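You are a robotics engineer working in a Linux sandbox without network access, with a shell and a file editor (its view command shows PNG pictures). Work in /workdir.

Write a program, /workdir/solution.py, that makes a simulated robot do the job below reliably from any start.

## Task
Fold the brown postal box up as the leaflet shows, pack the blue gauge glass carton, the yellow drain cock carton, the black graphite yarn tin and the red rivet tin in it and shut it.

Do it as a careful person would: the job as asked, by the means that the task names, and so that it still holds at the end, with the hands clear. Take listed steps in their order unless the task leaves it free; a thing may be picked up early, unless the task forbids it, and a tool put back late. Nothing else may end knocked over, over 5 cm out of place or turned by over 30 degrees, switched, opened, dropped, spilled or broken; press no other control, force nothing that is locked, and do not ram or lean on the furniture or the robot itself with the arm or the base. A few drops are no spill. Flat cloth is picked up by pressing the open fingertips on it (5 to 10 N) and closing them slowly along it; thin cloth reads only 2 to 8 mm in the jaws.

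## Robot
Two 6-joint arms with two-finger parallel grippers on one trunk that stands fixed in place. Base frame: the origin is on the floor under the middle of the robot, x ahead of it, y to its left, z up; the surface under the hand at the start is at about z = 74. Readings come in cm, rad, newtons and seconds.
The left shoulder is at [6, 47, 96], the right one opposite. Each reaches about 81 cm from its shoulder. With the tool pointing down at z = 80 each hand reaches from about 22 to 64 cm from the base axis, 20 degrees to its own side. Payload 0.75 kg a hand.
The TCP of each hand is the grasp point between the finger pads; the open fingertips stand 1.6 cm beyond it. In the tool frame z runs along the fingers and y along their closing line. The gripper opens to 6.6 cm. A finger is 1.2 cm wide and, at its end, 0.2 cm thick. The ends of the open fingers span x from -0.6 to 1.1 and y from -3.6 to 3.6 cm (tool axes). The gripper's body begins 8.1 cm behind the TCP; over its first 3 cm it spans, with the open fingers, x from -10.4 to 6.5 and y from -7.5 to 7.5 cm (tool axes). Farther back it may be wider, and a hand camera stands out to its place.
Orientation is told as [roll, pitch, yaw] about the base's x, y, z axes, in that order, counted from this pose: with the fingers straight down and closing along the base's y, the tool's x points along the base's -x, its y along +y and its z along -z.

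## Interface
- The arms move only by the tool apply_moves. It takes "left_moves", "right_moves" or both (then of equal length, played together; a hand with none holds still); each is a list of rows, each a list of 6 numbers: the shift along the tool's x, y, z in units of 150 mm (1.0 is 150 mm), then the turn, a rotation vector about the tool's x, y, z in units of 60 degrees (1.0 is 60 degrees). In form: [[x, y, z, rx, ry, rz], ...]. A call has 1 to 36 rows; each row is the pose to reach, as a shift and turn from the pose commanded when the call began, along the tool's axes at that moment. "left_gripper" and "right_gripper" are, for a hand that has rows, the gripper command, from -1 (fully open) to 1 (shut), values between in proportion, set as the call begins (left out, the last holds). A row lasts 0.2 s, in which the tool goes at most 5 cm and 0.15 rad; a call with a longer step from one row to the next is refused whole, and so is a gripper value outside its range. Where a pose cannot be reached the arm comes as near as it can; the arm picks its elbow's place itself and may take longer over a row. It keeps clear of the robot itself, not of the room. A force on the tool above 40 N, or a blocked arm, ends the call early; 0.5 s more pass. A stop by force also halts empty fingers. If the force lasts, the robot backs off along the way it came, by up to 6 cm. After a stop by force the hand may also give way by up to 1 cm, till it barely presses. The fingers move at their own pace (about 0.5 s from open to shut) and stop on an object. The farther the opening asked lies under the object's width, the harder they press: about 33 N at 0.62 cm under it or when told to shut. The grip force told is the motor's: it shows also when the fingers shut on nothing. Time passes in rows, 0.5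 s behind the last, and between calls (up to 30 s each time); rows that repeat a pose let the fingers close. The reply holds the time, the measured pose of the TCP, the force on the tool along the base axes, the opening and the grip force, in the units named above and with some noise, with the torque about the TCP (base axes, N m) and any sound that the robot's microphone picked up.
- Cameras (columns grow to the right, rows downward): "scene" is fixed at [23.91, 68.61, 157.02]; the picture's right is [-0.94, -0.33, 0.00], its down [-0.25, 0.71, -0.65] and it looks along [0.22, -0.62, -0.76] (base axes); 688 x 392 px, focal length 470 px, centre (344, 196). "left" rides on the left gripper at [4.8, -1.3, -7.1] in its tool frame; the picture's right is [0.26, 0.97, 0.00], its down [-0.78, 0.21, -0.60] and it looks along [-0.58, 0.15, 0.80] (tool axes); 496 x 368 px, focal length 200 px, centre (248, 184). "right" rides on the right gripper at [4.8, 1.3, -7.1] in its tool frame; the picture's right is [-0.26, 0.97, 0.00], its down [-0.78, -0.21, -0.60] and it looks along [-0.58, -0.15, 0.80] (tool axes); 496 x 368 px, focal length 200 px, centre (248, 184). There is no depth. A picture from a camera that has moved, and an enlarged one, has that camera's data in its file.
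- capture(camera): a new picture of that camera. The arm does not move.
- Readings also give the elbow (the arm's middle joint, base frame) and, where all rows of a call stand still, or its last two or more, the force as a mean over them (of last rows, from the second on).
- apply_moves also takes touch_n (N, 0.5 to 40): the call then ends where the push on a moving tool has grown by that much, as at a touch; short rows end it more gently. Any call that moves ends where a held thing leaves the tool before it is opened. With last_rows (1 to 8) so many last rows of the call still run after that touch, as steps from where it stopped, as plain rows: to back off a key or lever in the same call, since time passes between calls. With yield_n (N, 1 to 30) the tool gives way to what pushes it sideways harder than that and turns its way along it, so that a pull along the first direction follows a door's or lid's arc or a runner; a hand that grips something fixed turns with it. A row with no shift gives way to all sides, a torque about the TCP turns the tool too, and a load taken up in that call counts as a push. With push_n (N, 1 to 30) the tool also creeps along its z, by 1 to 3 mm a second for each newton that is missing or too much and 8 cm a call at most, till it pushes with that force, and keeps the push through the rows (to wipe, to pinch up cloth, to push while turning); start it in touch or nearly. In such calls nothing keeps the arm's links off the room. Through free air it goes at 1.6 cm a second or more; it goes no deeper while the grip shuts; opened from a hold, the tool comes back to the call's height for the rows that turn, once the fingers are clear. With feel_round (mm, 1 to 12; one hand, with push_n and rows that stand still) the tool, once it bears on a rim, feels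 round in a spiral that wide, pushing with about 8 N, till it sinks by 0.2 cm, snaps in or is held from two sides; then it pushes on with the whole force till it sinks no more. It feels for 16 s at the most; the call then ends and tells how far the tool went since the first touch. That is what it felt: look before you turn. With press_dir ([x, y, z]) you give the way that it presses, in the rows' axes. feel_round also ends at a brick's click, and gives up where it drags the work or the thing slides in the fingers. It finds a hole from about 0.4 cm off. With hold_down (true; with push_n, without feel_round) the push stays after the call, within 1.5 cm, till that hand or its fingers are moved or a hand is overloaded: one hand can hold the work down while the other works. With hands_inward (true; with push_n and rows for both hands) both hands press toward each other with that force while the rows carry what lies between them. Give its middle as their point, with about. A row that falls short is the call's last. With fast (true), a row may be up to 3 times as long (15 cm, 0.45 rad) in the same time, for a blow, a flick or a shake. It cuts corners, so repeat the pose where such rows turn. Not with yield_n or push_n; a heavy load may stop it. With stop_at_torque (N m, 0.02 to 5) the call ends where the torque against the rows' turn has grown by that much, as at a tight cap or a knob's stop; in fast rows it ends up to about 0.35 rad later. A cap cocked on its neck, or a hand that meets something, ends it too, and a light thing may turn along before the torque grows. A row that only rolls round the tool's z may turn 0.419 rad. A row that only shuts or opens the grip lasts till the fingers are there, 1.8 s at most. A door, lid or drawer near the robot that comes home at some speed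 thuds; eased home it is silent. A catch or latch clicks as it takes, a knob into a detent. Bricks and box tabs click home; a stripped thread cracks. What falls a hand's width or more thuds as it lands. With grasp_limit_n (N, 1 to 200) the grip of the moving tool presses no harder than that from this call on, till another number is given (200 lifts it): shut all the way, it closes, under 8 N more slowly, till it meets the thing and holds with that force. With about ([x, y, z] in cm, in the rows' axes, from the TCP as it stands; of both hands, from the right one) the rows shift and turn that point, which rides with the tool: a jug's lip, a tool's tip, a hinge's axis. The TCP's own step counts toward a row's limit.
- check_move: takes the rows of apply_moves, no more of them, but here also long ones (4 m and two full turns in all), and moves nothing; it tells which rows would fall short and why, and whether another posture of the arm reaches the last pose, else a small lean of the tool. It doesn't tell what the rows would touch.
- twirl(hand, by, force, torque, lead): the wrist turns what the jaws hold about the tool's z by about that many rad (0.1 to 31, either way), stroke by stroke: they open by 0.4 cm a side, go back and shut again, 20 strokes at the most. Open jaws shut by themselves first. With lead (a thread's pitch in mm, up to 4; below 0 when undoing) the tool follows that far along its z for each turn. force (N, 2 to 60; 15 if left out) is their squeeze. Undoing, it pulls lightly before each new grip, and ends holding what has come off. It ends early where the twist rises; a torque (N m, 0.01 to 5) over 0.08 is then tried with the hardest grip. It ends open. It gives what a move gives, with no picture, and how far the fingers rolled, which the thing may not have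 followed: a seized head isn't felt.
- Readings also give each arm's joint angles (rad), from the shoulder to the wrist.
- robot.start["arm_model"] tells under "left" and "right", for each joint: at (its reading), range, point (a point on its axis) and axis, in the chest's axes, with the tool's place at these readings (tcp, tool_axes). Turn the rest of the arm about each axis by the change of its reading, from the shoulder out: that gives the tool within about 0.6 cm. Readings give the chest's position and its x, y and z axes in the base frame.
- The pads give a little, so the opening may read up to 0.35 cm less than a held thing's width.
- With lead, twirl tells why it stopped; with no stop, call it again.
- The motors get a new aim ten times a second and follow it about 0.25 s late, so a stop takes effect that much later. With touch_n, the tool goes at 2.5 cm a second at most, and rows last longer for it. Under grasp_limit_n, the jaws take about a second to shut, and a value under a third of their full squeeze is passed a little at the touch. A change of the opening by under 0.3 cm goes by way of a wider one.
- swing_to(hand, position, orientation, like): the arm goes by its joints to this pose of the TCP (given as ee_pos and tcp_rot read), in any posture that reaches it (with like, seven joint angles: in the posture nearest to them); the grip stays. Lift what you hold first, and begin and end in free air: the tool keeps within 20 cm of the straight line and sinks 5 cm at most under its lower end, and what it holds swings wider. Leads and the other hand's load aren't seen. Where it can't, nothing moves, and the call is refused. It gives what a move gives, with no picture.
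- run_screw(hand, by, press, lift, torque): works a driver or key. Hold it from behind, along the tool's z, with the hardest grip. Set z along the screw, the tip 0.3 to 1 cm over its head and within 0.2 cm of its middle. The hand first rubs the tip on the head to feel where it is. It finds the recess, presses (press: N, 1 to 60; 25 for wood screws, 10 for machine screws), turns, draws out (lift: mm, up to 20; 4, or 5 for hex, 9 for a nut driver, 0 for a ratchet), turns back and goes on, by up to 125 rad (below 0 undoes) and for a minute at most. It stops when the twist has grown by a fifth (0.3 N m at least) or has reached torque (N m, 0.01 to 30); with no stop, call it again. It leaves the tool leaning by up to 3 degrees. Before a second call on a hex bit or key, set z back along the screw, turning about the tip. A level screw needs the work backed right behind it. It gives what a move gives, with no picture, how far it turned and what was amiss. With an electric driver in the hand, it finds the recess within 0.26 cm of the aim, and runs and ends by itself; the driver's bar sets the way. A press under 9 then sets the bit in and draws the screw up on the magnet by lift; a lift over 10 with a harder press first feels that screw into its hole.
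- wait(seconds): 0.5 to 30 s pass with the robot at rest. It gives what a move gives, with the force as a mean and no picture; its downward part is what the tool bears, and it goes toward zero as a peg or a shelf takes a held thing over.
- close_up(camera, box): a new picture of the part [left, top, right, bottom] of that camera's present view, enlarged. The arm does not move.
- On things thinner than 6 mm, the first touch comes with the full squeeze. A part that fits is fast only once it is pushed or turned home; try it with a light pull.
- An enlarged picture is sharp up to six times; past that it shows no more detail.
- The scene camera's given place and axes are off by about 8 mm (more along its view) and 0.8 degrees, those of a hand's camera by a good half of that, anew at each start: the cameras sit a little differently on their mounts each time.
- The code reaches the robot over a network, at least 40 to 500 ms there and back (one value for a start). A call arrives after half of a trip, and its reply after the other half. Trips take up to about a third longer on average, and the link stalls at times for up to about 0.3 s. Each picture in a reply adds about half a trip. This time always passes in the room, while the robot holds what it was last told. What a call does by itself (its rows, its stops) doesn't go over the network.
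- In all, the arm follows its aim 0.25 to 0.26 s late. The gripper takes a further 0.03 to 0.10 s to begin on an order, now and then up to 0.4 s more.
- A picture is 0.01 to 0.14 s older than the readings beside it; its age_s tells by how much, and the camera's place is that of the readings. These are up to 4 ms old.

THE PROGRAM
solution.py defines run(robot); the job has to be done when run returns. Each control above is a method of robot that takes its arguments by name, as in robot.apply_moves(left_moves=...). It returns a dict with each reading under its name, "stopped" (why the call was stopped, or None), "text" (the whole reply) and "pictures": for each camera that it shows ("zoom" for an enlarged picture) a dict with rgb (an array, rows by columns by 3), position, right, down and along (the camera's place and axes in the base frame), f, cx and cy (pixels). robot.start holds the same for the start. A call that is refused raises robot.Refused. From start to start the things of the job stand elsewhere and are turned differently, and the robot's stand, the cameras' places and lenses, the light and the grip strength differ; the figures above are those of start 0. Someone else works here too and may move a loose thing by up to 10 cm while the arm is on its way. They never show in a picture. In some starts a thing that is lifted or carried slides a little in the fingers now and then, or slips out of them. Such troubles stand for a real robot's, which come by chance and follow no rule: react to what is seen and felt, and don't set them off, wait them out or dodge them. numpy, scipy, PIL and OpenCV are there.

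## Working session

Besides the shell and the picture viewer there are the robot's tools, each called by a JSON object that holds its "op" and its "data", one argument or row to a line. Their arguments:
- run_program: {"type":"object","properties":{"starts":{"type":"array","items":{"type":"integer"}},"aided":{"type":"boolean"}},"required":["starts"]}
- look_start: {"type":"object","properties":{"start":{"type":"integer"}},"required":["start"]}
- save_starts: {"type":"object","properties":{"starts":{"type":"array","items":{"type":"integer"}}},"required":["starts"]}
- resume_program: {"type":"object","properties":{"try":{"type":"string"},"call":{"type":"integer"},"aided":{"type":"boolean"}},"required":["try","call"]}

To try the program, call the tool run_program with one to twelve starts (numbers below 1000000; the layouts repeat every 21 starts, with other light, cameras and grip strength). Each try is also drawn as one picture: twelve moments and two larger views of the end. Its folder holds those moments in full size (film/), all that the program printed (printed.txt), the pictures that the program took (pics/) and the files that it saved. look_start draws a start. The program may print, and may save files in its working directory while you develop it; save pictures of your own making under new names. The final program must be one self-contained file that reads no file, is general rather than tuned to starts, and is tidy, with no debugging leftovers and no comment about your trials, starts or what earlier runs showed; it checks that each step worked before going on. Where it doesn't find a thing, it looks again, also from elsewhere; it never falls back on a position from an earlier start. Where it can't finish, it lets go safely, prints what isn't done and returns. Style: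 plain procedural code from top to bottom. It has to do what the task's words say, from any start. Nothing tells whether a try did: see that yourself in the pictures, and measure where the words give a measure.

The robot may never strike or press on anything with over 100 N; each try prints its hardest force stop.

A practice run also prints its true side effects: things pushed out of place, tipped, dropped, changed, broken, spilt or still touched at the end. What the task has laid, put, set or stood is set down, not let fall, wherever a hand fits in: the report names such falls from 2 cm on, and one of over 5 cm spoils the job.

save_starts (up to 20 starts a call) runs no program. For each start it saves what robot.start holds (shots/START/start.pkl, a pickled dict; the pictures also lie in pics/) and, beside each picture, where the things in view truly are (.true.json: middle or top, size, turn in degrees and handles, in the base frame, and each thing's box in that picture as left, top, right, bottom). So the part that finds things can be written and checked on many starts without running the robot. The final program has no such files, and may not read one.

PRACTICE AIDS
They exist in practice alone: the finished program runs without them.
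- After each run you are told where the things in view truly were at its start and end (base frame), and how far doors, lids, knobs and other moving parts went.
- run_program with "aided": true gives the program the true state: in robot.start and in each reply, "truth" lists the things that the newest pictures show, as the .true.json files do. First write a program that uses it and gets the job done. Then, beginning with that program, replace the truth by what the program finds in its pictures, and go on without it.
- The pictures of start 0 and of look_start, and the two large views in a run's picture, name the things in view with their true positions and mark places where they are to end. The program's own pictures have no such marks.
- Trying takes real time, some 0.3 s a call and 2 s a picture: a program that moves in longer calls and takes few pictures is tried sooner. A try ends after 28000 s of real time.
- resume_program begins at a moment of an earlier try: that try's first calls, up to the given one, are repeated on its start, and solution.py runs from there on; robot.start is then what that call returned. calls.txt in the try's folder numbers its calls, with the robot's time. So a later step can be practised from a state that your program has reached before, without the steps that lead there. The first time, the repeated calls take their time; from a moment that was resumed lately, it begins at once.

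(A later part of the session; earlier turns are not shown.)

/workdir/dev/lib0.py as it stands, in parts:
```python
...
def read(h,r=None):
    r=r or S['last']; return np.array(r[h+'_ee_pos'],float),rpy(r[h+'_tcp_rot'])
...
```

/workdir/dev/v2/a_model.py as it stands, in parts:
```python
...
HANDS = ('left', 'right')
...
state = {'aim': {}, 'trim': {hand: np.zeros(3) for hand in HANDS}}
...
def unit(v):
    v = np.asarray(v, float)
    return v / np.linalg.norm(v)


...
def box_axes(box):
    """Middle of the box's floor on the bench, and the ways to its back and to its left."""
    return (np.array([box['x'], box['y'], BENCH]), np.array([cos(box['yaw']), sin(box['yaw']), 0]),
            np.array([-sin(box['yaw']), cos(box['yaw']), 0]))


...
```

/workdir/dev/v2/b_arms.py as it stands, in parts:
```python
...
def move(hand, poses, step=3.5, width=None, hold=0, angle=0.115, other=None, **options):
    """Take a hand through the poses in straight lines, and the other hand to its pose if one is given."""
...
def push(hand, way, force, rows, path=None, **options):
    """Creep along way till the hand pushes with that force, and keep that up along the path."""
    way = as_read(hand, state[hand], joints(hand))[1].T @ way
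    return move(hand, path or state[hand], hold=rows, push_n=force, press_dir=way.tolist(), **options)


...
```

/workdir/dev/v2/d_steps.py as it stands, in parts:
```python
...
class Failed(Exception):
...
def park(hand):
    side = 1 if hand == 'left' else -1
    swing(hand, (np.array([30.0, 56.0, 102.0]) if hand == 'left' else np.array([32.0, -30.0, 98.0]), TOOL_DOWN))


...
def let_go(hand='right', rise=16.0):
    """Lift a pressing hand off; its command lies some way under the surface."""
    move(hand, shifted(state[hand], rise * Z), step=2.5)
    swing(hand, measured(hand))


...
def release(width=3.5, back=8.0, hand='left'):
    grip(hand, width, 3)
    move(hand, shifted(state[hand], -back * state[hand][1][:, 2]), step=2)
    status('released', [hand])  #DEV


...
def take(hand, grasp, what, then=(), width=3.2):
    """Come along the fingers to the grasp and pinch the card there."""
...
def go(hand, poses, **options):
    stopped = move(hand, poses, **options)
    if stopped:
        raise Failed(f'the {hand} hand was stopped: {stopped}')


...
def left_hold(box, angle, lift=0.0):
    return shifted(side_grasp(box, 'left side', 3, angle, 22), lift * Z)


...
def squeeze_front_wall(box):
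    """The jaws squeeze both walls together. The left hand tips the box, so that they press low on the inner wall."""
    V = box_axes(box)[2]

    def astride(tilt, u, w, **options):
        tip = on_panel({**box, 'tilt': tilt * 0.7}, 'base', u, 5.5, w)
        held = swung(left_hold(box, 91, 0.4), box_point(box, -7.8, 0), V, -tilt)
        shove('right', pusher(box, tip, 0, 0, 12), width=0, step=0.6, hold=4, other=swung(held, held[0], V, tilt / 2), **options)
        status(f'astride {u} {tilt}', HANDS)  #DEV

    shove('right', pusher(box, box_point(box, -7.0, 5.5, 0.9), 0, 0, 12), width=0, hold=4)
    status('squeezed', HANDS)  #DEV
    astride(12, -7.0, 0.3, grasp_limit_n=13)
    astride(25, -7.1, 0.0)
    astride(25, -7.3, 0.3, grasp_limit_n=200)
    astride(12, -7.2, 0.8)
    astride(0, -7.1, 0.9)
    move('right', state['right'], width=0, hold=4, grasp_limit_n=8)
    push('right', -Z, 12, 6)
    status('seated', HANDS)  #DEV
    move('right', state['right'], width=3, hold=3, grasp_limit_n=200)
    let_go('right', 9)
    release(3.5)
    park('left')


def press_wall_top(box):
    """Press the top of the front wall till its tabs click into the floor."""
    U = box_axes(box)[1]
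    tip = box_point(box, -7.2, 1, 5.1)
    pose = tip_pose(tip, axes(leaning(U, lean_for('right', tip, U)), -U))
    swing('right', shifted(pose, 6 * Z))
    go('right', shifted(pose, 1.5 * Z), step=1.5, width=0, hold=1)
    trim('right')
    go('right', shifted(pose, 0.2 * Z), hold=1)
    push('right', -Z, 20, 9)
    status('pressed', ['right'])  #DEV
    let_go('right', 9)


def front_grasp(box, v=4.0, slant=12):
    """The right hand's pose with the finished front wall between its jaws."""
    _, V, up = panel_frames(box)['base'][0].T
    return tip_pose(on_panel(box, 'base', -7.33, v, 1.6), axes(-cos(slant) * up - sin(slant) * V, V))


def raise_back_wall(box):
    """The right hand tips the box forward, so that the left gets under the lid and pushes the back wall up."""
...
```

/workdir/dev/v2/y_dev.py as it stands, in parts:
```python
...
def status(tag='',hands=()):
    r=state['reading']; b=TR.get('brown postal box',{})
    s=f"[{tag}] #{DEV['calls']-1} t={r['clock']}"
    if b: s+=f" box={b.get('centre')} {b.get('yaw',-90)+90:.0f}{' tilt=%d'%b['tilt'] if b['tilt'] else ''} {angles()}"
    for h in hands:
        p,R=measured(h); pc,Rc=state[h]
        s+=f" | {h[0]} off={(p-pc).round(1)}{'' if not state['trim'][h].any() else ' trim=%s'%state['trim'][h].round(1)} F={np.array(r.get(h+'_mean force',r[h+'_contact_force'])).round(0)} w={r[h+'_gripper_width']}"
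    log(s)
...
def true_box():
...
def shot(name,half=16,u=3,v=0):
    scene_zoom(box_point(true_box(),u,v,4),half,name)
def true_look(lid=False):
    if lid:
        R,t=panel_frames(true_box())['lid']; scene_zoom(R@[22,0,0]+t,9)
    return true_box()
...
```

```bash
cd /workdir/dev/v2; cat y_dev.py e.py; cat ../mk2.sh ../last.sh
```

```text
import pickle, os, time
np.set_printoptions(precision=2,suppress=True,linewidth=200)
LOG=open('log.txt','w'); STATES={}; TR={}; DEV={'calls':0,'pics':0}
def log(*a):
    print(*a,file=LOG); LOG.flush()
def short(k): return ''.join(w[0] for w in k.split()) if k!='lid' else k
def dev_note(r):
    DEV['calls']+=1
    seen=[]
    for o in r.get('truth',[]) or []:
        k=o['name'].replace('brown postal box ','').replace('lid flap','tuck flap'); TR[k]=o; seen.append(k)
    DEV['seen']=seen
def dev_row(hand,pose,angles,reached):
    if not reached: DEV['unreached']=pose[0]
def dev_moved(hand,goal,options):
    r=state['reading']
    if 'unreached' in DEV: log('  !! IK',hand,DEV.pop('unreached'),joints(hand))
    if r['stopped'] and 'touch_n' not in options: log('  !! STOP',hand,f"#{DEV['calls']-1}",r['stopped'][:100])
    p,R=measured(hand); e=np.linalg.norm(p-goal[0]); a=np.degrees(np.linalg.norm(rotation_vector(R.T@goal[1])))
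    if not r['stopped'] and 'push_n' not in options and (e>1.5 or a>5): log(f'  !! short {hand} {p-goal[0]} {a:.0f}deg goal {goal[0]} #{DEV["calls"]-1}')
    odd=[l[:150] for l in r['text'].split('\n') if not l.startswith(('stop','left_','right_','clock','chest','left joints','right joints'))]
    if odd and odd!=DEV.get('odd'): log('  text',odd); DEV['odd']=odd
    if 0 and any(w in r['text'].lower() for w in('sound','click','thud')): log('  sound t=',r['clock'],[l for l in r['text'].split('\n') if any(w in l.lower() for w in('sound','click','thud'))])
    keep()
def keep():
    STATES[state['reading']['clock']]=pickle.dumps(({k:v for k,v in state.items() if k not in('robot','reading')},TR,DEV))
def save_states(): pickle.dump(STATES,open('states.pkl','wb'))
def dev_resume(robot,folder):
    st=pickle.load(open(folder+'/states.pkl','rb')); k=min(st,key=lambda c:abs(c-robot.start['clock']))
    a,b,c=pickle.loads(st[k]); state.update(a); TR.update(b); DEV.update(c); STATES.update({c:v for c,v in st.items() if c<=k}); log('resumed',k,robot.start['clock'])
    for h in HANDS:
        if h not in state['aim']: state['aim'][h]={'command':as_read(h,state[h],joints(h)),'drift':np.zeros(7)}
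def angles(box=None):
    if box: return f"{box['x']:.1f} {box['y']:.1f} {box['yaw']:.1f} "+' '.join(f"{short(k)}={box[k]:.0f}" for k in PANELS if abs(box.get(k,0))>1.4)
    return ' '.join(f"{short(k)}={TR[k]['now']:.0f}" for k in PANELS if k in DEV['seen'] and 'now' in TR[k] and abs(TR[k]['now'])>1.4)
def status(tag='',hands=()):
    r=state['reading']; b=TR.get('brown postal box',{})
    s=f"[{tag}] #{DEV['calls']-1} t={r['clock']}"
    if b: s+=f" box={b.get('centre')} {b.get('yaw',-90)+90:.0f}{' tilt=%d'%b['tilt'] if b['tilt'] else ''} {angles()}"
    for h in hands:
        p,R=measured(h); pc,Rc=state[h]
        s+=f" | {h[0]} off={(p-pc).round(1)}{'' if not state['trim'][h].any() else ' trim=%s'%state['trim'][h].round(1)} F={np.array(r.get(h+'_mean force',r[h+'_contact_force'])).round(0)} w={r[h+'_gripper_width']}"
    log(s)
def dev_look(camera,reply,name=None):
    dev_note(reply); DEV['pics']+=1
    pic=reply['pictures'].get(camera) or reply['pictures']['zoom']
    pickle.dump({'pic':pic,'cam':camera,'state':{k:v for k,v in state.items() if k not in('robot','reading')},'reading':{k:v for k,v in state['reading'].items() if k not in('pictures','truth')},'truth':TR,'seen':DEV['seen']},open(f"{name or 'v%02d'%DEV['pics']}.pkl",'wb'))
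    if name: cv2.imwrite(name+'.png',pic['rgb'][...,::-1])
def snap(cam,box=None,name=None):
    rb=state['robot']
    dev_look(cam,rb.close_up(camera=cam,box=[int(b) for b in box]) if box is not None else rb.capture(camera=cam),name)
def scene_zoom(P,half,name=None):
    d=DEV['scenecam']
    u,v=project(d,P); k=half*d['f']/((np.asarray(P)-d['eye'])@d['axes'][:,2])
    return snap('scene',[max(0,u-k*1.75),max(0,v-k),min(688,u+k*1.75),min(392,v+k)],name)
def true_box():
    b=TR['brown postal box']; box={'x':b['centre'][0],'y':b['centre'][1],'yaw':b['yaw']+90}
    for k in PANELS:
        if k!='base': box[k]=TR[k]['now'] if k in TR else 0.0
    if b['tilt']:
        box['tilt']=b['tilt']; U=box_axes(box)[1]; box=moved(box,7.8*(1-cos(b['tilt']))*U)
    if 'front wall' in DEV['seen'] and not b['tilt']:
        a=TR['front wall']['axis']; y=np.degrees(np.arctan2(-a[0],a[1]))
        if abs(y-box['yaw'])<1.2: box['yaw']=(y+box['yaw'])/2
    return box
def shot(name,half=16,u=3,v=0):
    scene_zoom(box_point(true_box(),u,v,4),half,name)
def true_look(lid=False):
    if lid:
        R,t=panel_frames(true_box())['lid']; scene_zoom(R@[22,0,0]+t,9)
    return true_box()
def run(robot):
    if robot.start['clock']>0:
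        state['robot']=robot; state['reading']=robot.start; dev_resume(robot,RESUME); dev_note(robot.start); DEV['calls']-=1
    else:
        begin(robot); DEV['scenecam']={k:v for k,v in view_of('scene',robot.start['pictures']['scene']).items() if k in('eye','axes','f','centre')}
    try: body()
    finally: save_states()
def find(box,flaps=(),u=2,lid=False):
    views=view_from('left',box_point(box,u,0),0,10,180,34)
    tb=true_look(lid)
    try:
        b,n=refine(search_place(box,views,4,10),views,flaps)
        log('   seen',angles(b),n,'| true',angles(tb))
    except Exception as e: log('vision',repr(e))
    state['box']=tb; keep()
    return tb
RESUME='/workdir/runs/072_start10'
def body():
    squeeze_front_wall(true_box())
    box=true_look()
    if box['front wall']<85: return
    press_wall_top(box)
    box=true_look()
    take('right', front_grasp({**box,'tilt':12}), 'front wall', width=4.5)
    status('held',['right'])
    raise_back_wall(box)
    park('left')
    box=true_look(True); status('look')
#!/bin/sh
cd /workdir/dev/v2; cat a_model.py b_arms.py c_vision.py d_steps.py y_dev.py ${1:-e.py} > /workdir/solution.py; python3 -m py_compile /workdir/solution.py
#!/bin/sh
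cd /workdir; for d in $(ls -d runs/* | tail -${1:-1}); do echo "== $d"; cat $d/log.txt; done
```

```bash
cd /workdir/dev/v2; cat c_vision.py off.py; sh ../last.sh | cut -c1-230; cat /workdir/runs/073_start10/calls.txt | tail -22 | cut -c1-200
```

```text
# ---------------------------------------------------------------- seeing

def view_of(camera, picture):
    """A picture with its maps of what looks like card and what like the bench."""
    red, green, blue = cv2.split(np.asarray(picture['rgb'], np.float32))
    warm = (red - green) / (red + green + 30)
    yellow = (green - blue) / (green + blue + 30)
    view = {'camera': camera, 'f': picture['f'], 'centre': np.array([picture['cx'], picture['cy']]),
            'read': (np.array(picture['position']), np.column_stack([picture[k] for k in ('right', 'down', 'along')])),
            'angles': joints(camera) if camera in HANDS else None, 'rgb': picture['rgb'], 'red': red,
            'card': ramp(warm, 0.02, 0.07) * ramp(warm, 0.27, 0.22) * ramp(red, 35, 55) * ramp(yellow, 0, 0.03),
            'bench': ramp(warm, -0.02, -0.07)}
    return placed(view, state['errors'][camera])


def ramp(values, zero, one):
    return np.clip((values - zero) / (one - zero), 0, 1)


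def placed(view, errors):
    """The view with its camera where these errors put it."""
    eye, C = view['read']
    eye, C = eye + C @ errors[:3], C @ rotation(errors[3:6])
    if len(errors) > 6:
        Q, t = arm_error(view['camera'], view['angles'], errors)
        eye, C = Q @ eye + t, Q @ C
    return {**view, 'eye': eye, 'axes': C}


def look(camera):
    reply = state['robot'].capture(camera=camera)
    dev_look(camera, reply)  #DEV
    return view_of(camera, reply['pictures'][camera])


def project(view, points):
    seen = (points - view['eye']) @ view['axes']
    return view['centre'] + view['f'] * seen[..., :2] / np.maximum(seen[..., 2:], 1.0)


def sample(image, pixels):
    pixels = np.clip(pixels - 0.5, -5, 3000).astype(np.float32)
    values = cv2.remap(image, pixels[..., 0], pixels[..., 1], cv2.INTER_LINEAR)
    return values.reshape(pixels.shape[:-1])


def edge_samples():
    """Points along the panels' outlines: the panel's number, the point and the way out of the panel;
    and a map of the flat blank that holds the panels' numbers."""
    samples, chart = [], np.full((700, 1100), -1, np.int16)
    for number, (_, _, _, corners) in enumerate(PANELS.values()):
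        corners = np.array(corners, np.float32)
        cv2.fillPoly(chart, [np.round(corners * 20 + (400, 350)).astype(np.int32)], number)
        sense = np.sign(cv2.contourArea(corners, True))
        for a, b in zip(corners, np.roll(corners, -1, axis=0)):
            length = np.linalg.norm(b - a)
            way = (b - a) / length
            samples += [[number, *(a + way * d), 0, sense * way[1], -sense * way[0], 0]
                        for d in np.arange(0.4, length - 0.35, 0.8)]
    samples = np.array(samples)
    return samples[:, 0].astype(int), samples[:, 1:4], samples[:, 4:], chart


EDGE_PANEL, EDGE_POINT, EDGE_WAY, CHART = edge_samples()


def first_hit(frames, eye, points):
    """How far along the ray from the eye to each point (1 is the point) the box is met first."""
    nearest = np.full(len(points), np.inf)
    for number, (R, t) in enumerate(frames.values()):
        start, ways = (eye - t) @ R, (points - eye) @ R
        share = -start[2] / (ways[:, 2] + 1e-9)
        cell = np.clip((start[:2] + share[:, None] * ways[:, :2]) * 20 + (400.5, 350.5), 0, (1099, 699)).astype(int)
        hit = (CHART[cell[:, 1], cell[:, 0]] == number) & (share > 0)
        nearest[hit] = np.minimum(nearest[hit], share[hit])
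    return nearest


def edges_of(box, eye):
    """The edge samples on the panels' faces toward the eye, their ways out, and the faces' normals."""
    frames = panel_frames(box)
    R, t = (np.array(part)[EDGE_PANEL] for part in zip(*frames.values()))
    points = np.einsum('nij,nj->ni', R, EDGE_POINT) + t
    normals = R[:, :, 2] * np.sign(np.sum((eye - points) * R[:, :, 2], axis=1))[:, None]
    return points + normals * CARD / 2, np.einsum('nij,nj->ni', R, EDGE_WAY), normals, frames


def silhouette(box, view):
    """The edge samples that have card on one side and none on the other: their numbers, pixels,
    ways out in the picture, and the width of the dark cut edge there."""
    points, ways, normals, frames = edges_of(box, view['eye'])
    along = np.cross(normals, ways)
    sight = points - view['eye']
    out = np.cross(along, sight)
    out *= (np.sign(np.sum(out * ways, axis=1)) / np.linalg.norm(out, axis=1))[:, None]
    keep = sight @ view['axes'][:, 2] > 4
    keep &= np.sum(out * ways, axis=1) > 0.25
    for distance in (0.35, 0.8):
        keep &= np.isinf(first_hit(frames, view['eye'], points + distance * out))
    pixels = project(view, points)
    tangent = project(view, points + 0.1 * along) - pixels
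    across = tangent[:, ::-1] * (1, -1) / (np.linalg.norm(tangent, axis=1, keepdims=True) + 1e-9)
    across *= np.sign(np.sum(across * (project(view, points + 0.1 * out) - pixels), axis=1))[:, None]
    cut = np.maximum(0, np.sum(across * (project(view, points - CARD * normals) - pixels), axis=1))
    return np.flatnonzero(keep), pixels[keep], across[keep], cut[keep]


def match_edges(box, view, reach):
    """Search across the box's outline for the step from card to bench: sample numbers, pixels, ways across."""
    numbers, pixels, across, cut = silhouette(box, view)
    if len(numbers) == 0:
        return numbers, pixels, across
    offsets, way = np.arange(-reach, reach + 0.1, 0.5), across[:, None]
    lines = pixels[:, None] + offsets[:, None] * way
    drop = sample(view['red'], lines - way) - sample(view['red'], lines + way)
    score = sample(view['card'], lines - 2 * way) * sample(view['bench'], lines + (2.5 + cut[:, None, None]) * way)
    score *= np.maximum(drop, 0) * (1 - 0.3 * (offsets / reach) ** 2)
    near = np.abs(offsets - offsets[score.argmax(axis=1), None]) <= 1.5
    weights = np.maximum(drop, 1e-3) ** 4 * near
    found = score.max(axis=1) > 6
    pixels = pixels + (weights @ offsets / weights.sum(axis=1))[:, None] * across
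    return numbers[found], pixels[found], across[found]


def edge_misses(box, view, matches):
    numbers, pixels, across = matches
    return np.sum((project(view, edges_of(box, view['eye'])[0][numbers]) - pixels) * across, axis=1)


def fit(misses, start, spread, scale=1.0, prior=None, rounds=4):
    """Robust least squares: misses (pixels) to zero, the unknowns near prior by about their spread."""
    x, prior = np.array(start, float), start if prior is None else prior
    for _ in range(rounds):
        r = misses(x)
        J = np.column_stack([(misses(x + change) - r) * 1e3 for change in np.diag(spread) * 1e-3])
        weights = 1 / (1 + (r / scale) ** 2) / scale ** 2 / 2
        x -= spread * np.linalg.solve(J.T @ (J * weights[:, None]) + np.eye(len(x)),
                                      J.T @ (weights * r) + (x - prior) / spread)
    return x


def with_values(box, names, values):
    return {**box, **dict(zip(names, map(float, values)))}


def search_place(box, views, distance, degrees):
    """The place within this distance and turn at which the box's outline fits the views best."""
    shifts = np.arange(-distance, distance + 0.01, 0.75)
    shifts = np.stack(np.meshgrid(shifts, shifts, [0.0]), axis=-1).reshape(-1, 1, 3)
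    best = (-1, box)
    for yaw in box['yaw'] + np.arange(-degrees, degrees + 0.01, 2.5):
        turned, score = {**box, 'yaw': yaw}, np.zeros(len(shifts))
        for view in views:
            numbers = silhouette(turned, view)[0][::2]
            if len(numbers):
                points, ways = (part[numbers] for part in edges_of(turned, view['eye'])[:2])
                score += np.sum(sample(view['card'], project(view, points - 0.7 * ways + shifts))
                                * sample(view['bench'], project(view, points + 0.9 * ways + shifts)), axis=1)
        if score.max() > best[0]:
            best = score.max(), moved(turned, shifts[score.argmax(), 0])
    return best[1]


def refine(box, views, flaps=(), reaches=(1.5, 0.7, 0.4)):
    """Fit the box's place, and the angles of these flaps, to the edges in the views.
    Returns the box and the number of edge points that agree."""
    names = ['x', 'y', 'yaw', *flaps]
    first, spread = np.array([box[name] for name in names]), np.array([2.0, 2.0, 5.0] + [12.0] * len(flaps))
    for reach in reaches:
        pixels = [max(3, reach * view['f'] / np.linalg.norm(box_point(box, 0, 0) - view['eye'])) for view in views]
        matches = [match_edges(box, view, size) for view, size in zip(views, pixels)]

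        def misses(values):
            guess = with_values(box, names, values)
            return np.concatenate([edge_misses(guess, view, match) for view, match in zip(views, matches)])

        values = fit(misses, [box[name] for name in names], spread, 2.5 * reach, first, rounds=3)
        box = with_values(box, names, values)
    return box, int(np.sum(np.abs(misses(values)) < 1.5))


def align_view(box, view):
    """Match a picture of an uncalibrated camera to the flat blank."""
    shifts = np.arange(-50, 51, 2.5)
    shifts = np.stack(np.meshgrid(shifts, shifts), axis=-1).reshape(-1, 1, 2)
    best = (-1, np.zeros(6))
    for roll in np.radians([-7, -3.5, 0, 3.5, 7]):
        _, pixels, across, _ = silhouette(box, placed(view, np.array([0, 0, 0, 0, 0, roll])))
        score = np.sum(sample(view['card'], pixels - 3 * across + shifts)
                       * sample(view['bench'], pixels + 4 * across + shifts), axis=1)
        if score.max() > best[0]:
            right, down = shifts[score.argmax(), 0] / view['f'] / 1.2
            best = score.max(), np.array([0, 0, 0, down, -right, roll])
    errors = best[1]
    for reach in (14, 8, 4, 3):
        matches = match_edges(box, placed(view, errors), reach)
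        errors = fit(lambda x: edge_misses(box, placed(view, x), matches), errors,
                     np.array([1.5, 1.5, 1.5, 0.06, 0.06, 0.06]), reach / 4, np.zeros(6))
    return matches


def fit_errors(box, views):
    """Find the errors of cameras and arms, and the flat blank's place, from these views of it.
    Returns the box and, for each view, how many edge points agree."""
    cameras = sorted({view['camera'] for view in views})
    ends = np.cumsum([3] + [len(ERROR_SPREAD[camera]) for camera in cameras])
    spread = np.concatenate([[3, 3, 4]] + [ERROR_SPREAD[camera] for camera in cameras])
    spread[:3] *= DEV.get('anchor', 1)  #DEV

    def unpack(x):
        errors = dict(zip(cameras, np.split(x, ends)[1:]))
        return with_values(box, ('x', 'y', 'yaw'), x), errors, [placed(view, errors[view['camera']]) for view in views]

    def misses(x):
        guess, _, seen = unpack(x)
        return [edge_misses(guess, view, match) for view, match in zip(seen, matches)]

    matches = [align_view(box, view) for view in views]
    x = first = np.r_[box['x'], box['y'], box['yaw'], np.zeros(ends[-1] - 3)]
    for scale in (12, 3, 1):
        x = fit(lambda x: np.concatenate(misses(x)), x, spread, scale, first, rounds=2)
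        if scale < 12:
            guess, errors, seen = unpack(x)
            matches = [match_edges(guess, view, 4) for view in seen]
    state['errors'].update(errors)
    return guess, [int(np.sum(np.abs(part) < 1.2)) for part in misses(x)]
# offline access to the program
import os,sys,pickle,json,glob,time
os.chdir('/tmp')
for _f in ('a_model','b_arms','c_vision','d_steps','y_dev'): exec(compile(open(f'/workdir/dev/v2/{_f}.py').read(),_f,'exec'))
class FakeRobot:
    def __init__(s,start): s.start=start
def load_start(n):
    d=pickle.load(open(f'/workdir/shots/{n}/start.pkl','rb')); begin(FakeRobot(d))
    for f in glob.glob(f'/workdir/shots/{n}/pics/*.true.json'):
        for o in json.load(open(f))['things']: TR[o['name'].replace('brown postal box ','')]=o
    return d
def load_view(path):
    d=pickle.load(open(path,'rb')); state.update(d['state']); state['reading']=d['reading']; TR.clear(); TR.update(d['truth']); DEV['seen']=d['seen']
    return view_of(d['cam'],d['pic'])
FLAT={'x': 40.0, 'y': 22.0, 'yaw': 0.0, **{name: 0.0 for name in list(PANELS)[1:]}}
== runs/073_start10
resumed 380.0 380.0
[squeezed] #173 t=381.8 box=[38.7, 16.2, 74.1] 94 ls=91 lfe=90 rfe=90 lbe=91 fw=89 wt=95 iw=65 | l off=[ 0.9 -0.1  0.2] F=[-3.  8. 18.] w=0.17 | r off=[-0.3  0.5  0.2] trim=[-0.5  0.3 -0.2] F=[ 8. 18. -0.] w=2.23
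[astride -7.0 12] #174 t=384.4 box=[38.3, 16.4, 75.1] 95 tilt=7 ls=91 lfe=90 rfe=90 lbe=91 fw=89 wt=94 iw=66 | l off=[-0.1  0.5 -1.2] F=[  1.   1. -15.] w=0.25 | r off=[-0.6  0.7  0.6] trim=[-0.5  0.3 -0.2] F=[3. 8. 6.] w=2.31
  !! short left [ 0.08  1.33 -1.62] 2deg goal [28.35 16.64 82.3 ] #175
[astride -7.1 25] #175 t=386.9 box=[38.6, 16.2, 76.3] 95 tilt=17 ls=90 lfe=90 rfe=91 lbe=91 fw=90 wt=87 iw=73 | l off=[ 0.1  1.3 -1.6] F=[ -0.   7. -17.] w=0.25 | r off=[-0.3  0.7  0.9] trim=[-0.5  0.3 -0.2] F=[ -6. -13.  11.] w=2
  !! short left [ 0.28  1.43 -1.53] 3deg goal [28.35 16.64 82.3 ] #176
[astride -7.3 25] #176 t=388.7 box=[38.8, 16.4, 76.4] 96 tilt=17 ls=90 lfe=90 rfe=90 lbe=91 fw=90 wt=70 iw=110 | l off=[ 0.3  1.4 -1.5] F=[  1.   7. -14.] w=0.17 | r off=[0.  0.4 0.6] trim=[-0.5  0.3 -0.2] F=[4. 7. 5.] w=0.97
[astride -7.2 12] #177 t=391.3 box=[38.8, 16.1, 75.4] 94 tilt=8 ls=90 lfe=90 rfe=90 lbe=91 fw=90 wt=70 iw=110 | l off=[ 0.3  0.3 -0.7] F=[ 5. -3. -2.] w=0.16 | r off=[-0.2  0.1  0.2] trim=[-0.5  0.3 -0.2] F=[ -7. -19.   0.] w=0.81
[astride -7.1 0] #178 t=393.9 box=[38.8, 16.0, 74.3] 93 tilt=1 ls=90 lfe=90 rfe=90 lbe=91 fw=90 wt=68 iw=112 | l off=[ 0.3 -0.3 -0.1] F=[-0.  2. 13.] w=0.16 | r off=[-0.3  0.1  0. ] trim=[-0.5  0.3 -0.2] F=[ 5. 11.  2.] w=0.96
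[seated] #180 t=397.9 box=[38.9, 16.4, 74.1] 94 ls=90 lfe=90 rfe=90 lbe=91 fw=90 wt=70 iw=108 | l off=[ 0.4 -0.1 -0.2] F=[ 0.  2. 12.] w=0.16 | r off=[ 0.2  0.4 -0.4] trim=[-0.5  0.3 -0.2] F=[ -6. -14.   9.] w=1.22
  !! short right [-0.43  0.34 -2.5 ] 0deg goal [33.31  8.17 85.62] #182
[released] #185 t=406.2 box=[38.9, 16.3, 74.1] 94 ls=81 lfe=86 rfe=84 lbe=91 fw=52 wt=50 iw=60 | l off=[-0.  -0.  -0.6] F=[ 6. -7. -6.] w=3.47
165 370.7 s apply_moves
166 371.0 s close_up
167 373.3 s apply_moves
168 373.5 s close_up
169 375.0 s apply_moves
170 376.2 s apply_moves
171 378.1 s apply_moves
172 380.0 s apply_moves
173 381.8 s apply_moves
174 384.4 s apply_moves
175 386.9 s apply_moves
176 388.7 s apply_moves
177 391.3 s apply_moves
178 393.9 s apply_moves
179 395.6 s apply_moves
180 397.9 s apply_moves
181 399.8 s apply_moves
182 401.3 s apply_moves
183 402.3 s swing_to
184 404.7 s apply_moves
185 406.2 s apply_moves
186 408.8 s swing_to
```

```bash
cd /workdir; ls; ls dev; ls start0 start0/pics; cat shots/10/pics/000_scene.true.json | head -c 5000
```

```text
__pycache__
dev
pics
runs
shots
solution.py
start0
cal
e1.py
e2.py
e3.py
last.sh
lib0.py
mk.sh
mk1.sh
mk2.sh
mont.py
rect.py
v1
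v2
start0:
pics

start0/pics:
000_left.json
000_left.png
000_right.json
000_right.png
000_scene.json
000_scene.png
{"time_s": 0.0, "things": [{"name": "brown postal box", "centre": [42.6, 28.2, 74.1], "size": [20.3, 15.3, 0.3], "yaw": -63.0, "tilt": 0, "foot_top_z": [74.0, 74.3], "box": [331, 212, 433, 301]}, {"name": "blue gauge glass carton", "centre": [43.2, -1.3, 76.0], "size": [7.4, 3.2, 2.0], "yaw": -82.0, "tilt": 0, "foot_top_z": [75.0, 77.0], "box": [407, 142, 425, 170]}, {"name": "brown postal box inside", "top": [42.8, 28.2, 74.3], "size": [17.6, 11.6], "yaw": -63.0}, {"name": "yellow drain cock carton", "centre": [31.6, -2.5, 76.0], "size": [5.8, 3.8, 2.0], "yaw": -82.0, "tilt": 0, "foot_top_z": [75.0, 77.0], "box": [460, 151, 480, 176]}, {"name": "black graphite yarn tin", "centre": [44.5, -10.4, 75.9], "size": [4.8, 4.8, 1.9], "yaw": -82.0, "tilt": 0, "foot_top_z": [75.0, 76.9], "box": [410, 125, 431, 143]}, {"name": "red rivet tin", "centre": [32.9, -11.6, 75.9], "size": [4.2, 4.2, 1.9], "yaw": -82.0, "tilt": 0, "foot_top_z": [75.0, 76.9], "box": [462, 132, 481, 149]}, {"name": "order board", "centre": [37.6, -5.9, 74.5], "size": [17.0, 23.0, 1.0], "yaw": -82.0, "tilt": 0, "foot_top_z": [74.0, 75.0], "box": [389, 128, 497, 185]}, {"name": "brown postal box front wall", "centre": [33.6, 23.6, 74.1], "moves": "turns", "axis": [-0.45, 0.89, 0.0], "pivot": [35.8, 24.7, 74.1], "now": -0.0, "shut_open": [90.0, 0.0], "box": [408, 209, 461, 292]}, {"name": "brown postal box wall top", "centre": [31.2, 22.3, 74.1], "moves": "turns", "axis": [-0.45, 0.89, 0.0], "pivot": [31.5, 22.5, 74.1], "now": -0.0, "shut_open": [90.0, 0.0], "box": [432, 211, 464, 288]}, {"name": "brown postal box inner wall", "centre": [28.8, 21.1, 74.1], "handles": [[27.4, 20.4, 74.1]], "moves":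 "turns", "axis": [-0.45, 0.89, 0.0], "pivot": [30.9, 22.2, 74.1], "now": -0.0, "shut_open": [90.0, 0.0], "box": [436, 210, 490, 287]}, {"name": "brown postal box right front ear", "centre": [39.2, 12.3, 74.1], "handles": [[37.0, 11.7, 74.1]], "moves": "turns", "axis": [-0.45, 0.89, 0.0], "pivot": [41.8, 13.6, 74.1], "now": -0.0, "shut_open": [90.0, 0.0], "box": [402, 196, 435, 212]}, {"name": "brown postal box right side", "centre": [48.3, 17.0, 74.1], "moves": "turns", "axis": [-0.89, -0.45, 0.0], "pivot": [47.2, 19.1, 74.1], "now": 0.0, "shut_open": [90.0, 0.0], "box": [331, 197, 406, 218]}, {"name": "brown postal box left front ear", "centre": [27.8, 34.7, 74.1], "handles": [[26.2, 32.8, 74.1]], "moves": "turns", "axis": [-0.45, 0.89, 0.0], "pivot": [30.4, 36.1, 74.1], "now": -0.0, "shut_open": [90.0, 0.0], "box": [432, 289, 472, 314]}, {"name": "brown postal box left side", "centre": [36.9, 39.4, 74.1], "moves": "turns", "axis": [0.89, 0.45, 0.0], "pivot": [38.0, 37.2, 74.1], "now": 0.0, "shut_open": [90.0, 0.0], "box": [344, 291, 439, 324]}, {"name": "brown postal box back wall", "centre": [51.6, 32.7, 74.1], "moves": "turns", "axis": [0.45, -0.89, 0.0], "pivot": [49.4, 31.6, 74.1], "now": -0.0, "shut_open": [90.0, 0.0], "box": [307, 219, 343, 303]}, {"name": "brown postal box right back ear", "centre": [57.2, 21.5, 74.1], "handles": [[58.9, 22.8, 74.1]], "moves": "turns", "axis": [0.45, -0.89, 0.0], "pivot": [54.9, 20.2, 74.1], "now": 0.0, "shut_open": [90.0, 0.0], "box": [304, 203, 333, 221]}]}
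```

View /workdir/start0/pics/000_scene.png

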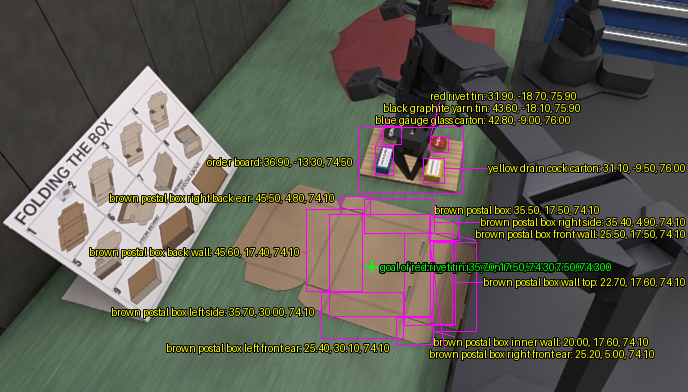

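```bash
cd /workdir; for r in 064 065 066; do echo == $r; cat runs/${r}_start10/log.txt | grep -v around | cut -c1-230 | head -24; done; ls runs/073_start10 runs/073_start10/film
```

```text
== 064
resumed 354.5 354.5
clock: 354.5
left_ee_pos: [28.0, 16.43, 80.86]
left_tcp_rot: [0.0, -0.026, 1.625]
left_contact_force: [-2.0, 8.9, -2.0]
left_torque: [-0.26, -0.04, 0.08]
left_gripper_width: 0.16
left_grip_force: 32.8
left_joint angles: [0.955, 0.377, 0.0, 1.965, -0.017, 0.822, 2.592]
left_elbow: [15.6, 33.48, 121.75]
right_ee_pos: [34.26, 6.67, 77.36]
right_tcp_rot: [0.037, -0.237, 0.068]
right_contact_force: [-2.8, -11.3, 4.3]
right_torque: [0.76, 0.12, 0.27]
right_gripper_width: 0.9
right_grip_force: 32.8
right_joint angles: [1.148, 1.054, 0.0, 0.817, -0.211, 1.133, 1.152]
right_elbow: [17.9, -20.43, 105.53]
right hand out of reach, approached as far as the arm can: row 1 (row 1: the arm would meet the other arm; short by 0.5 cm and 0.017 rad)
right joints allow a turn about the tool's z of: [1.745, -1.222]
chest position: [0.01, -0.02, 95.99]
chest axes: [[1.0, 0.0, 0.0], [0.0, 1.0, 0.0], [0.0, 0.0, 1.0]]
['stopped', 'text', 'clock', 'left_ee_pos', 'left_tcp_rot', 'left_contact_force', 'left_torque', 'left_gripper_width', 'left_grip_force', 'left_joint angles', 'left_elbow', 'right_ee_pos', 'right_tcp_rot', 'right_contact_force', '
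[untilted] #175 t=356.9 box=[38.3, 15.2, 74.1] 93 ls=88 rs=89 lfe=90 lbe=79 rbe=77 fw=90 wt=68 iw=112 | l off=[-0.  -0.3 -0.2] F=[-3.  8. 20.] w=0.16 | r off=[-0.5  0.4 -0.2] trim=[-0.5  0.4 -0.3] F=[ -7. -21.   6.] w=0.89
== 065
resumed 356.9 356.9
[grip 22 20.3] #177 t=359.2 box=[38.3, 15.2, 74.1] 93 ls=88 rs=89 lfe=90 rfe=90 lbe=79 fw=90 wt=68 iw=112 | r off=[-0.5  0.4 -0.2] trim=[-0.5  0.4 -0.3] F=[ -9. -24.   5.] w=0.88
[grip 15 17.7] #178 t=361.1 box=[38.3, 15.2, 74.1] 93 ls=89 rs=89 lfe=90 rfe=90 lbe=79 fw=90 wt=69 iw=111 | r off=[-0.4  0.4 -0.2] trim=[-0.5  0.4 -0.3] F=[ -9. -25.   5.] w=0.89
[grip 10 10.8] #179 t=363.1 box=[38.3, 15.2, 74.1] 93 ls=89 rs=89 lfe=90 rfe=90 lbe=79 fw=90 wt=69 iw=111 | r off=[-0.4  0.4 -0.2] trim=[-0.5  0.4 -0.3] F=[ -9. -25.   5.] w=0.94
[grip 7 7.7] #180 t=365.0 box=[38.3, 15.2, 74.1] 93 ls=89 rs=89 lfe=90 rfe=90 lbe=79 fw=90 wt=70 iw=110 | r off=[-0.4  0.4 -0.2] trim=[-0.5  0.4 -0.3] F=[ -9. -25.   5.] w=0.98
[grip] #181 t=366.9 box=[38.3, 15.2, 74.1] 93 ls=89 rs=89 lfe=90 rfe=90 lbe=79 fw=90 wt=71 iw=109 | r off=[-0.4  0.5 -0.2] trim=[-0.5  0.4 -0.3] F=[ -9. -25.   5.] w=0.89
  !! short right [-1.4   1.1  -0.07] 0deg goal [33.54  7.1  76.65] #182
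  !! short right [-1.37  1.05 -0.12] 1deg goal [31.67  6.22 85.41] #183
[released] #183 t=370.2 box=[38.4, 15.2, 74.1] 93 ls=89 lfe=90 rfe=90 lbe=79 rbe=77 fw=90 wt=70 iw=108 | r off=[-1.4  1.1 -0.1] trim=[-0.5  0.4 -0.3] F=[ 8. 21. -4.] w=3.48
[end] #188 t=377.5 box=[38.4, 15.2, 74.1] 93 ls=89 lfe=90 lbe=79 rbe=77 fw=90 wt=70 iw=107
== 066
resumed 356.9 356.9
[push 10 9.2] #177 t=360.6 box=[38.3, 15.2, 74.1] 93 ls=89 rs=89 lfe=90 lbe=79 rbe=77 fw=90 wt=79 iw=101 | r off=[-0.4  0.4 -0.4] trim=[-0.5  0.4 -0.3] F=[ -9. -26.  12.] w=0.94
[push 18 6.2] #178 t=362.6 box=[38.4, 15.5, 74.1] 94 ls=89 rs=89 lfe=90 lbe=79 rbe=77 fw=90 wt=80 iw=100 | r off=[-0.   0.6 -0.7] trim=[-0.5  0.4 -0.3] F=[-11. -28.  17.] w=1.01
  !! STOP right #179 stopped in row 3 (right hand): the force on the tool passed its limit at 40 N (the readings are from
  text ['stops so far: 1, the hardest at 40 N', 'stopped in row 3 (right hand): the force on the tool passed its limit at 40 N (the readings are from after the stop); the commanded pose is now the measured one']
[push 25 6.6] #179 t=363.7 box=[38.5, 15.5, 74.1] 94 ls=89 rs=89 lfe=90 lbe=79 rbe=77 fw=90 wt=80 iw=100 | r off=[0. 0. 0.] trim=[-0.5  0.4 -0.3] F=[-11. -31.  20.] w=1.04
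['right_grip_force', 'right_joint angles', 'right_elbow', "right joints allow a turn about the tool's z of", 'chest position', 'chest axes', 'stops so far', 'stopped in row 3 (right hand)', 'truth', 'pictures']
  text ['stops so far: 1, the hardest at 40 N']
[open] #180 t=365.3 box=[38.5, 15.5, 74.1] 94 ls=89 rs=89 lfe=90 lbe=79 rbe=77 fw=90 wt=80 iw=99 | r off=[-0.4  0.8  0.8] trim=[-0.5  0.4 -0.3] F=[ 1.  2. -1.] w=3.02
  text ['heard: click, click', 'stops so far: 1, the hardest at 40 N']
[press 10] #185 t=372.4 box=[38.6, 15.6, 74.1] 94 ls=89 rs=89 lfe=91 lbe=79 rbe=77 fw=91 wt=81 iw=98 | r off=[0.1 0.3 0. ] trim=[0.2 0.1 0.5] F=[0. 1. 8.] w=0.0
  text ['stops so far: 1, the hardest at 40 N']
[press 20] #186 t=374.4 box=[38.7, 15.8, 74.1] 95 ls=89 rs=89 lfe=91 lbe=79 rbe=77 fw=91 wt=87 iw=92 | r off=[ 0.3  0.5 -0. ] trim=[0.2 0.1 0.5] F=[-4. -6. 19.] w=0.0
  !! short right [-0.01 -0.15 -2.96] 0deg goal [33.06  7.63 86.9 ] #187
[end] #193 t=383.3 box=[38.6, 15.5, 74.2] 94 ls=89 lfe=90 lbe=79 rbe=77 fw=89 wt=88 iw=92
runs/073_start10:
calls.txt
film
film.png
log.txt
printed.txt
solution.py
states.pkl

runs/073_start10/film:
00_266s.png
01_285s.png
02_285s.png
03_302s.png
04_319s.png
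05_337s.png
06_337s.png
07_356s.png
08_375s.png
09_396s.png
10_396s.png
11_409s.png
```

```bash
cd /workdir/dev/v2; cat > e.py <<'E'
RESUME='/workdir/runs/073_start10'
def body():
    box=true_box(); U=box_axes(box)[1]
    way=unit(-Z-0.35*U)
    for force,g in ((12,200),(12,16),(12,12),(16,12),(16,9)):
        push('right', way, force, 6, width=0, grasp_limit_n=g)
        status(f'push {force} {g} {state["reading"]["right_grip_force"]}', HANDS)
E
sh ../mk2.sh
```

```text
(no output)
```

{"op": "resume_program", "data": {
  "try": "073_start10",
  "call": 177,
  "aided": true
}}

```text
start 10: the program ran to its end; ended at 402 s after 5 calls; force stops 0; side effects: post box is still touched; post box front is still touched; post box inner is still touched; post box left side is still touched; picture: runs/074_start10/film.png
truly, at the start (base frame, cm): brown postal box middle [42.6, 28.2, 74.1], turned -63.0 degrees; blue gauge glass carton middle [43.2, -1.3, 76.0], turned -82.0 degrees; brown postal box inside top [42.8, 28.2, 74.3], turned -63.0 degrees; yellow drain cock carton middle [31.6, -2.5, 76.0], turned -82.0 degrees; black graphite yarn tin middle [44.5, -10.4, 75.9], turned -82.0 degrees; red rivet tin middle [32.9, -11.6, 75.9], turned -82.0 degrees; order board middle [37.6, -5.9, 74.5], turned -82.0 degrees; brown postal box front wall middle [33.6, 23.6, 74.1], turned to -0.0 degrees (shut 90.0, open 0.0); brown postal box wall top middle [31.2, 22.3, 74.1], turned to -0.0 degrees (shut 90.0, open 0.0); brown postal box inner wall middle [28.8, 21.1, 74.1], turned to -0.0 degrees (shut 90.0, open 0.0); brown postal box right front ear middle [39.2, 12.3, 74.1], turned to -0.0 degrees (shut 90.0, open 0.0); brown postal box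 right side middle [48.3, 17.0, 74.1], turned to 0.0 degrees (shut 90.0, open 0.0); brown postal box left front ear middle [27.8, 34.7, 74.1], turned to -0.0 degrees (shut 90.0, open 0.0); brown postal box left side middle [36.9, 39.4, 74.1], turned to 0.0 degrees (shut 90.0, open 0.0); brown postal box back wall middle [51.6, 32.7, 74.1], turned to -0.0 degrees (shut 90.0, open 0.0); brown postal box right back ear middle [57.2, 21.5, 74.1], turned to 0.0 degrees (shut 90.0, open 0.0)
truly, at the end (base frame, cm): brown postal box middle [38.9, 16.5, 75.4], turned 5.0 degrees; blue gauge glass carton middle [43.2, -1.3, 76.0], turned -82.0 degrees; brown postal box inside top [38.9, 16.7, 75.6], turned 5.0 degrees; yellow drain cock carton middle [31.6, -2.5, 76.0], turned -82.0 degrees; black graphite yarn tin middle [44.5, -10.4, 75.9], turned -82.0 degrees; brown postal box left front ear middle [32.3, 8.3, 76.6], turned to 89.6 degrees (shut 90.0, open 0.0); brown postal box left side middle [28.8, 15.3, 77.8], turned to 89.9 degrees (shut 90.0, open 0.0); brown postal box left back ear middle [30.9, 22.6, 78.9], turned to 91.3 degrees (shut 90.0, open 0.0); brown postal box front wall middle [39.6, 8.6, 76.5], turned to 89.6 degrees (shut 90.0, open 0.0); brown postal box inner wall middle [39.5, 9.2, 76.8], turned to 100.1 degrees (shut 90.0, open 0.0); brown postal box wall top middle [39.6, 8.5, 79.0], turned to 80.3 degrees (shut 90.0, open 0.0); brown postal box back wall middle [38.1, 26.4, 77.0], turned to -1.4 degrees (shut 90.0, open 0.0); order board middle [37.6, -5.9, 74.5], turned -82.0 degrees; brown postal box left lid wing middle [25.8, 35.2, 78.3], turned to 0.2 degrees (shut 90.0, open 0.0); brown postal box right side middle [49.1, 17.0, 77.8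], turned to 88.9 degrees (shut 90.0, open 0.0); brown postal box right back ear middle [45.8, 23.9, 79.0], turned to 91.8 degrees (shut 90.0, open 0.0)
truly, parts that move: brown postal box front wall turns from 90 (shut) to 0 (open) degrees: -0 at the start, -0 to 90.5 on the way, 89.6 at the end; brown postal box wall top turns from 90 (shut) to 0 (open) degrees: -0 at the start, -0 to 97.6 on the way, 80.3 at the end; brown postal box inner wall turns from 90 (shut) to 0 (open) degrees: -0 at the start, -0 to 110.2 on the way, 100.1 at the end; brown postal box right front ear turns from 90 (shut) to 0 (open) degrees: -0 at the start, -0 to -0 on the way, -0 at the end; brown postal box right side turns from 90 (shut) to 0 (open) degrees: 0 at the start, 0 to 90 on the way, 88.9 at the end; brown postal box left front ear turns from 90 (shut) to 0 (open) degrees: -0 at the start, -0 to 89.6 on the way, 89.6 at the end; brown postal box left side turns from 90 (shut) to 0 (open) degrees: 0 at the start, 0 to 91.2 on the way, 89.9 at the end; brown postal box back wall turns from 90 (shut) to 0 (open) degrees: -0 at the start, -1.4 to 0.2 on the way, -1.4 at the end
```

```bash
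sh /workdir/dev/last.sh | grep -v around | cut -c1-230
```

```text
== runs/074_start10
resumed 391.3 391.3
[push 12 200 27.6] #178 t=393.4 box=[38.9, 16.4, 75.4] 94 tilt=9 ls=90 rs=89 lbe=91 rbe=92 fw=90 wt=71 iw=109 | l off=[ 0.4  0.4 -0.8] F=[ 4. -1. -2.] w=0.19 | r off=[-0.1  0.4 -0. ] trim=[-0.5  0.3 -0.2] F=[ 2.  4. 10.] w=0.81
[push 12 16 17.9] #179 t=395.6 box=[38.9, 16.5, 75.4] 95 tilt=9 ls=90 rs=89 lbe=91 rbe=92 fw=90 wt=78 iw=103 | l off=[ 0.4  0.5 -0.8] F=[ 4.  1. -1.] w=0.19 | r off=[-0.   0.4 -0.1] trim=[-0.5  0.3 -0.2] F=[ 1.  5. 15.] w=0.85
  text ['heard: click, click']
[push 12 12 13.7] #180 t=397.9 box=[38.9, 16.5, 75.4] 95 tilt=9 ls=90 rs=89 lbe=91 rbe=92 fw=90 wt=80 iw=100 | l off=[ 0.4  0.5 -0.8] F=[ 4.  1. -1.] w=0.19 | r off=[ 0.   0.4 -0.2] trim=[-0.5  0.3 -0.2] F=[ 0.  2. 14.] w=0.85
[push 16 12 12.6] #181 t=400.2 box=[38.9, 16.5, 75.4] 95 tilt=9 ls=90 rs=89 lbe=91 rbe=92 fw=90 wt=80 iw=100 | l off=[ 0.4  0.5 -0.8] F=[ 4.  1. -2.] w=0.19 | r off=[ 0.1  0.5 -0.5] trim=[-0.5  0.3 -0.2] F=[-0.  1. 16.] w=0.88
[push 16 9 10.0] #182 t=402.4 box=[38.9, 16.5, 75.4] 95 tilt=9 ls=90 rs=89 lbe=91 rbe=92 fw=90 wt=80 iw=100 | l off=[ 0.4  0.5 -0.8] F=[ 4.  1. -2.] w=0.19 | r off=[ 0.1  0.5 -0.6] trim=[-0.5  0.3 -0.2] F=[ 1.  4. 18.] w=0.88
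```

```bash
cd /workdir/dev/v2; python3 - <<'E'
s=open('d_steps.py').read()
old=s[s.index("    astride(0, -7.1, 0.9)\n"):s.index("def press_wall_top")]
new='''    for squeeze in (15, 12, 10):
        push('right', unit(-Z - 0.35 * U), 12, 6, width=0, grasp_limit_n=squeeze)
        status('seated', HANDS)  #DEV
        if 'click' in state['reading']['text']:
            break
    move('right', state['right'], width=3, hold=3, grasp_limit_n=200)
    let_go('right', 9)
    go('left', left_hold(box, 90), hold=1)
    release(3.5)
    park('left')


'''
s=s.replace(old,new).replace('''so that they press low on the inner wall."""
    V = box_axes(box)[2]''','''so that they press low on the inner wall."""
    _, U, V = box_axes(box)''')
open('d_steps.py','w').write(s)
E
cat > e.py <<'E'
RESUME='/workdir/runs/072_start10'
def body():
    squeeze_front_wall(true_box())
    box=true_look()
    if box['front wall']<85: return
    press_wall_top(box)
    box=true_look()
    take('right', front_grasp({**box,'tilt':12}), 'front wall', width=4.5)
    status('held',['right'])
    raise_back_wall(box)
    park('left')
    box=true_look(True); status('look')
    shot('end',26,10)
E
sh ../mk2.sh
```

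```text
(no output)
```

{"op": "resume_program", "data": {
  "try": "072_start10",
  "call": 172,
  "aided": true
}}

```text
start 10: the program ran to its end; ended at 444 s after 35 calls; force stops 0; side effects: post box front is still touched; post box inner is still touched; picture: runs/075_start10/film.png
truly, at the start (base frame, cm): brown postal box middle [42.6, 28.2, 74.1], turned -63.0 degrees; blue gauge glass carton middle [43.2, -1.3, 76.0], turned -82.0 degrees; brown postal box inside top [42.8, 28.2, 74.3], turned -63.0 degrees; yellow drain cock carton middle [31.6, -2.5, 76.0], turned -82.0 degrees; black graphite yarn tin middle [44.5, -10.4, 75.9], turned -82.0 degrees; red rivet tin middle [32.9, -11.6, 75.9], turned -82.0 degrees; order board middle [37.6, -5.9, 74.5], turned -82.0 degrees; brown postal box front wall middle [33.6, 23.6, 74.1], turned to -0.0 degrees (shut 90.0, open 0.0); brown postal box wall top middle [31.2, 22.3, 74.1], turned to -0.0 degrees (shut 90.0, open 0.0); brown postal box inner wall middle [28.8, 21.1, 74.1], turned to -0.0 degrees (shut 90.0, open 0.0); brown postal box right front ear middle [39.2, 12.3, 74.1], turned to -0.0 degrees (shut 90.0, open 0.0); brown postal box right side middle [48.3, 17.0, 74.1], turned to 0.0 degrees (shut 90.0, open 0.0); brown postal box left front ear middle [27.8, 34.7, 74.1], turned to -0.0 degrees (shut 90.0, open 0.0); brown postal box left side middle [36.9, 39.4, 74.1], turned to 0.0 degrees (shut 90.0, open 0.0); brown postal box back wall middle [51.6, 32.7, 74.1], turned to -0.0 degrees (shut 90.0, open 0.0); brown postal box right back ear middle [57.2, 21.5, 74.1], turned to 0.0 degrees (shut 90.0, open 0.0)
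truly, at the end (base frame, cm): brown postal box middle [39.3, 15.6, 75.7], turned 0.0 degrees; blue gauge glass carton middle [43.2, -1.3, 76.0], turned -82.0 degrees; yellow drain cock carton middle [31.6, -2.5, 76.0], turned -82.0 degrees; black graphite yarn tin middle [44.5, -10.4, 75.9], turned -82.0 degrees; brown postal box left front ear middle [32.0, 7.9, 76.6], turned to 89.6 degrees (shut 90.0, open 0.0); brown postal box inner wall middle [39.3, 8.2, 76.7], turned to 97.6 degrees (shut 90.0, open 0.0); brown postal box front wall middle [39.3, 7.6, 76.5], turned to 89.6 degrees (shut 90.0, open 0.0); brown postal box wall top middle [39.3, 7.4, 79.0], turned to 82.9 degrees (shut 90.0, open 0.0); brown postal box left side middle [29.1, 15.1, 78.1], turned to 89.1 degrees (shut 90.0, open 0.0); order board middle [37.6, -5.9, 74.5], turned -82.0 degrees; brown postal box left back ear middle [31.7, 22.2, 79.6], turned to 90.4 degrees (shut 90.0, open 0.0); brown postal box right side middle [49.4, 15.2, 78.1], turned to 88.9 degrees (shut 90.0, open 0.0); brown postal box back wall middle [39.2, 24.6, 79.2], turned to 38.6 degrees (shut 90.0, open 0.0); brown postal box right back ear middle [46.7, 22.2, 79.6], turned to 91.6 degrees (shut 90.0, open 0.0); brown postal box lid flap middle [39.2, 36.4, 93.7], turned to 1.1 degrees (shut 90.0, open 0.0); brown postal box lid middle [39.2, 30.7, 86.6], turned to 0.5 degrees (shut 90.0, open 0.0)
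truly, parts that move: brown postal box front wall turns from 90 (shut) to 0 (open) degrees: -0 at the start, -0 to 90.6 on the way, 89.6 at the end; brown postal box wall top turns from 90 (shut) to 0 (open) degrees: -0 at the start, -0 to 97.6 on the way, 82.9 at the end; brown postal box inner wall turns from 90 (shut) to 0 (open) degrees: -0 at the start, -0 to 110.4 on the way, 97.6 at the end; brown postal box right front ear turns from 90 (shut) to 0 (open) degrees: -0 at the start, -0 to 90 on the way, 89.6 at the end; brown postal box right side turns from 90 (shut) to 0 (open) degrees: 0 at the start, 0 to 90 on the way, 88.9 at the end; brown postal box left front ear turns from 90 (shut) to 0 (open) degrees: -0 at the start, -0 to 89.6 on the way, 89.6 at the end; brown postal box left side turns from 90 (shut) to 0 (open) degrees: 0 at the start, 0 to 91.2 on the way, 89.1 at the end; brown postal box back wall turns from 90 (shut) to 0 (open) degrees: -0 at the start, -1.9 to 90.6 on the way, 38.6 at the end
```

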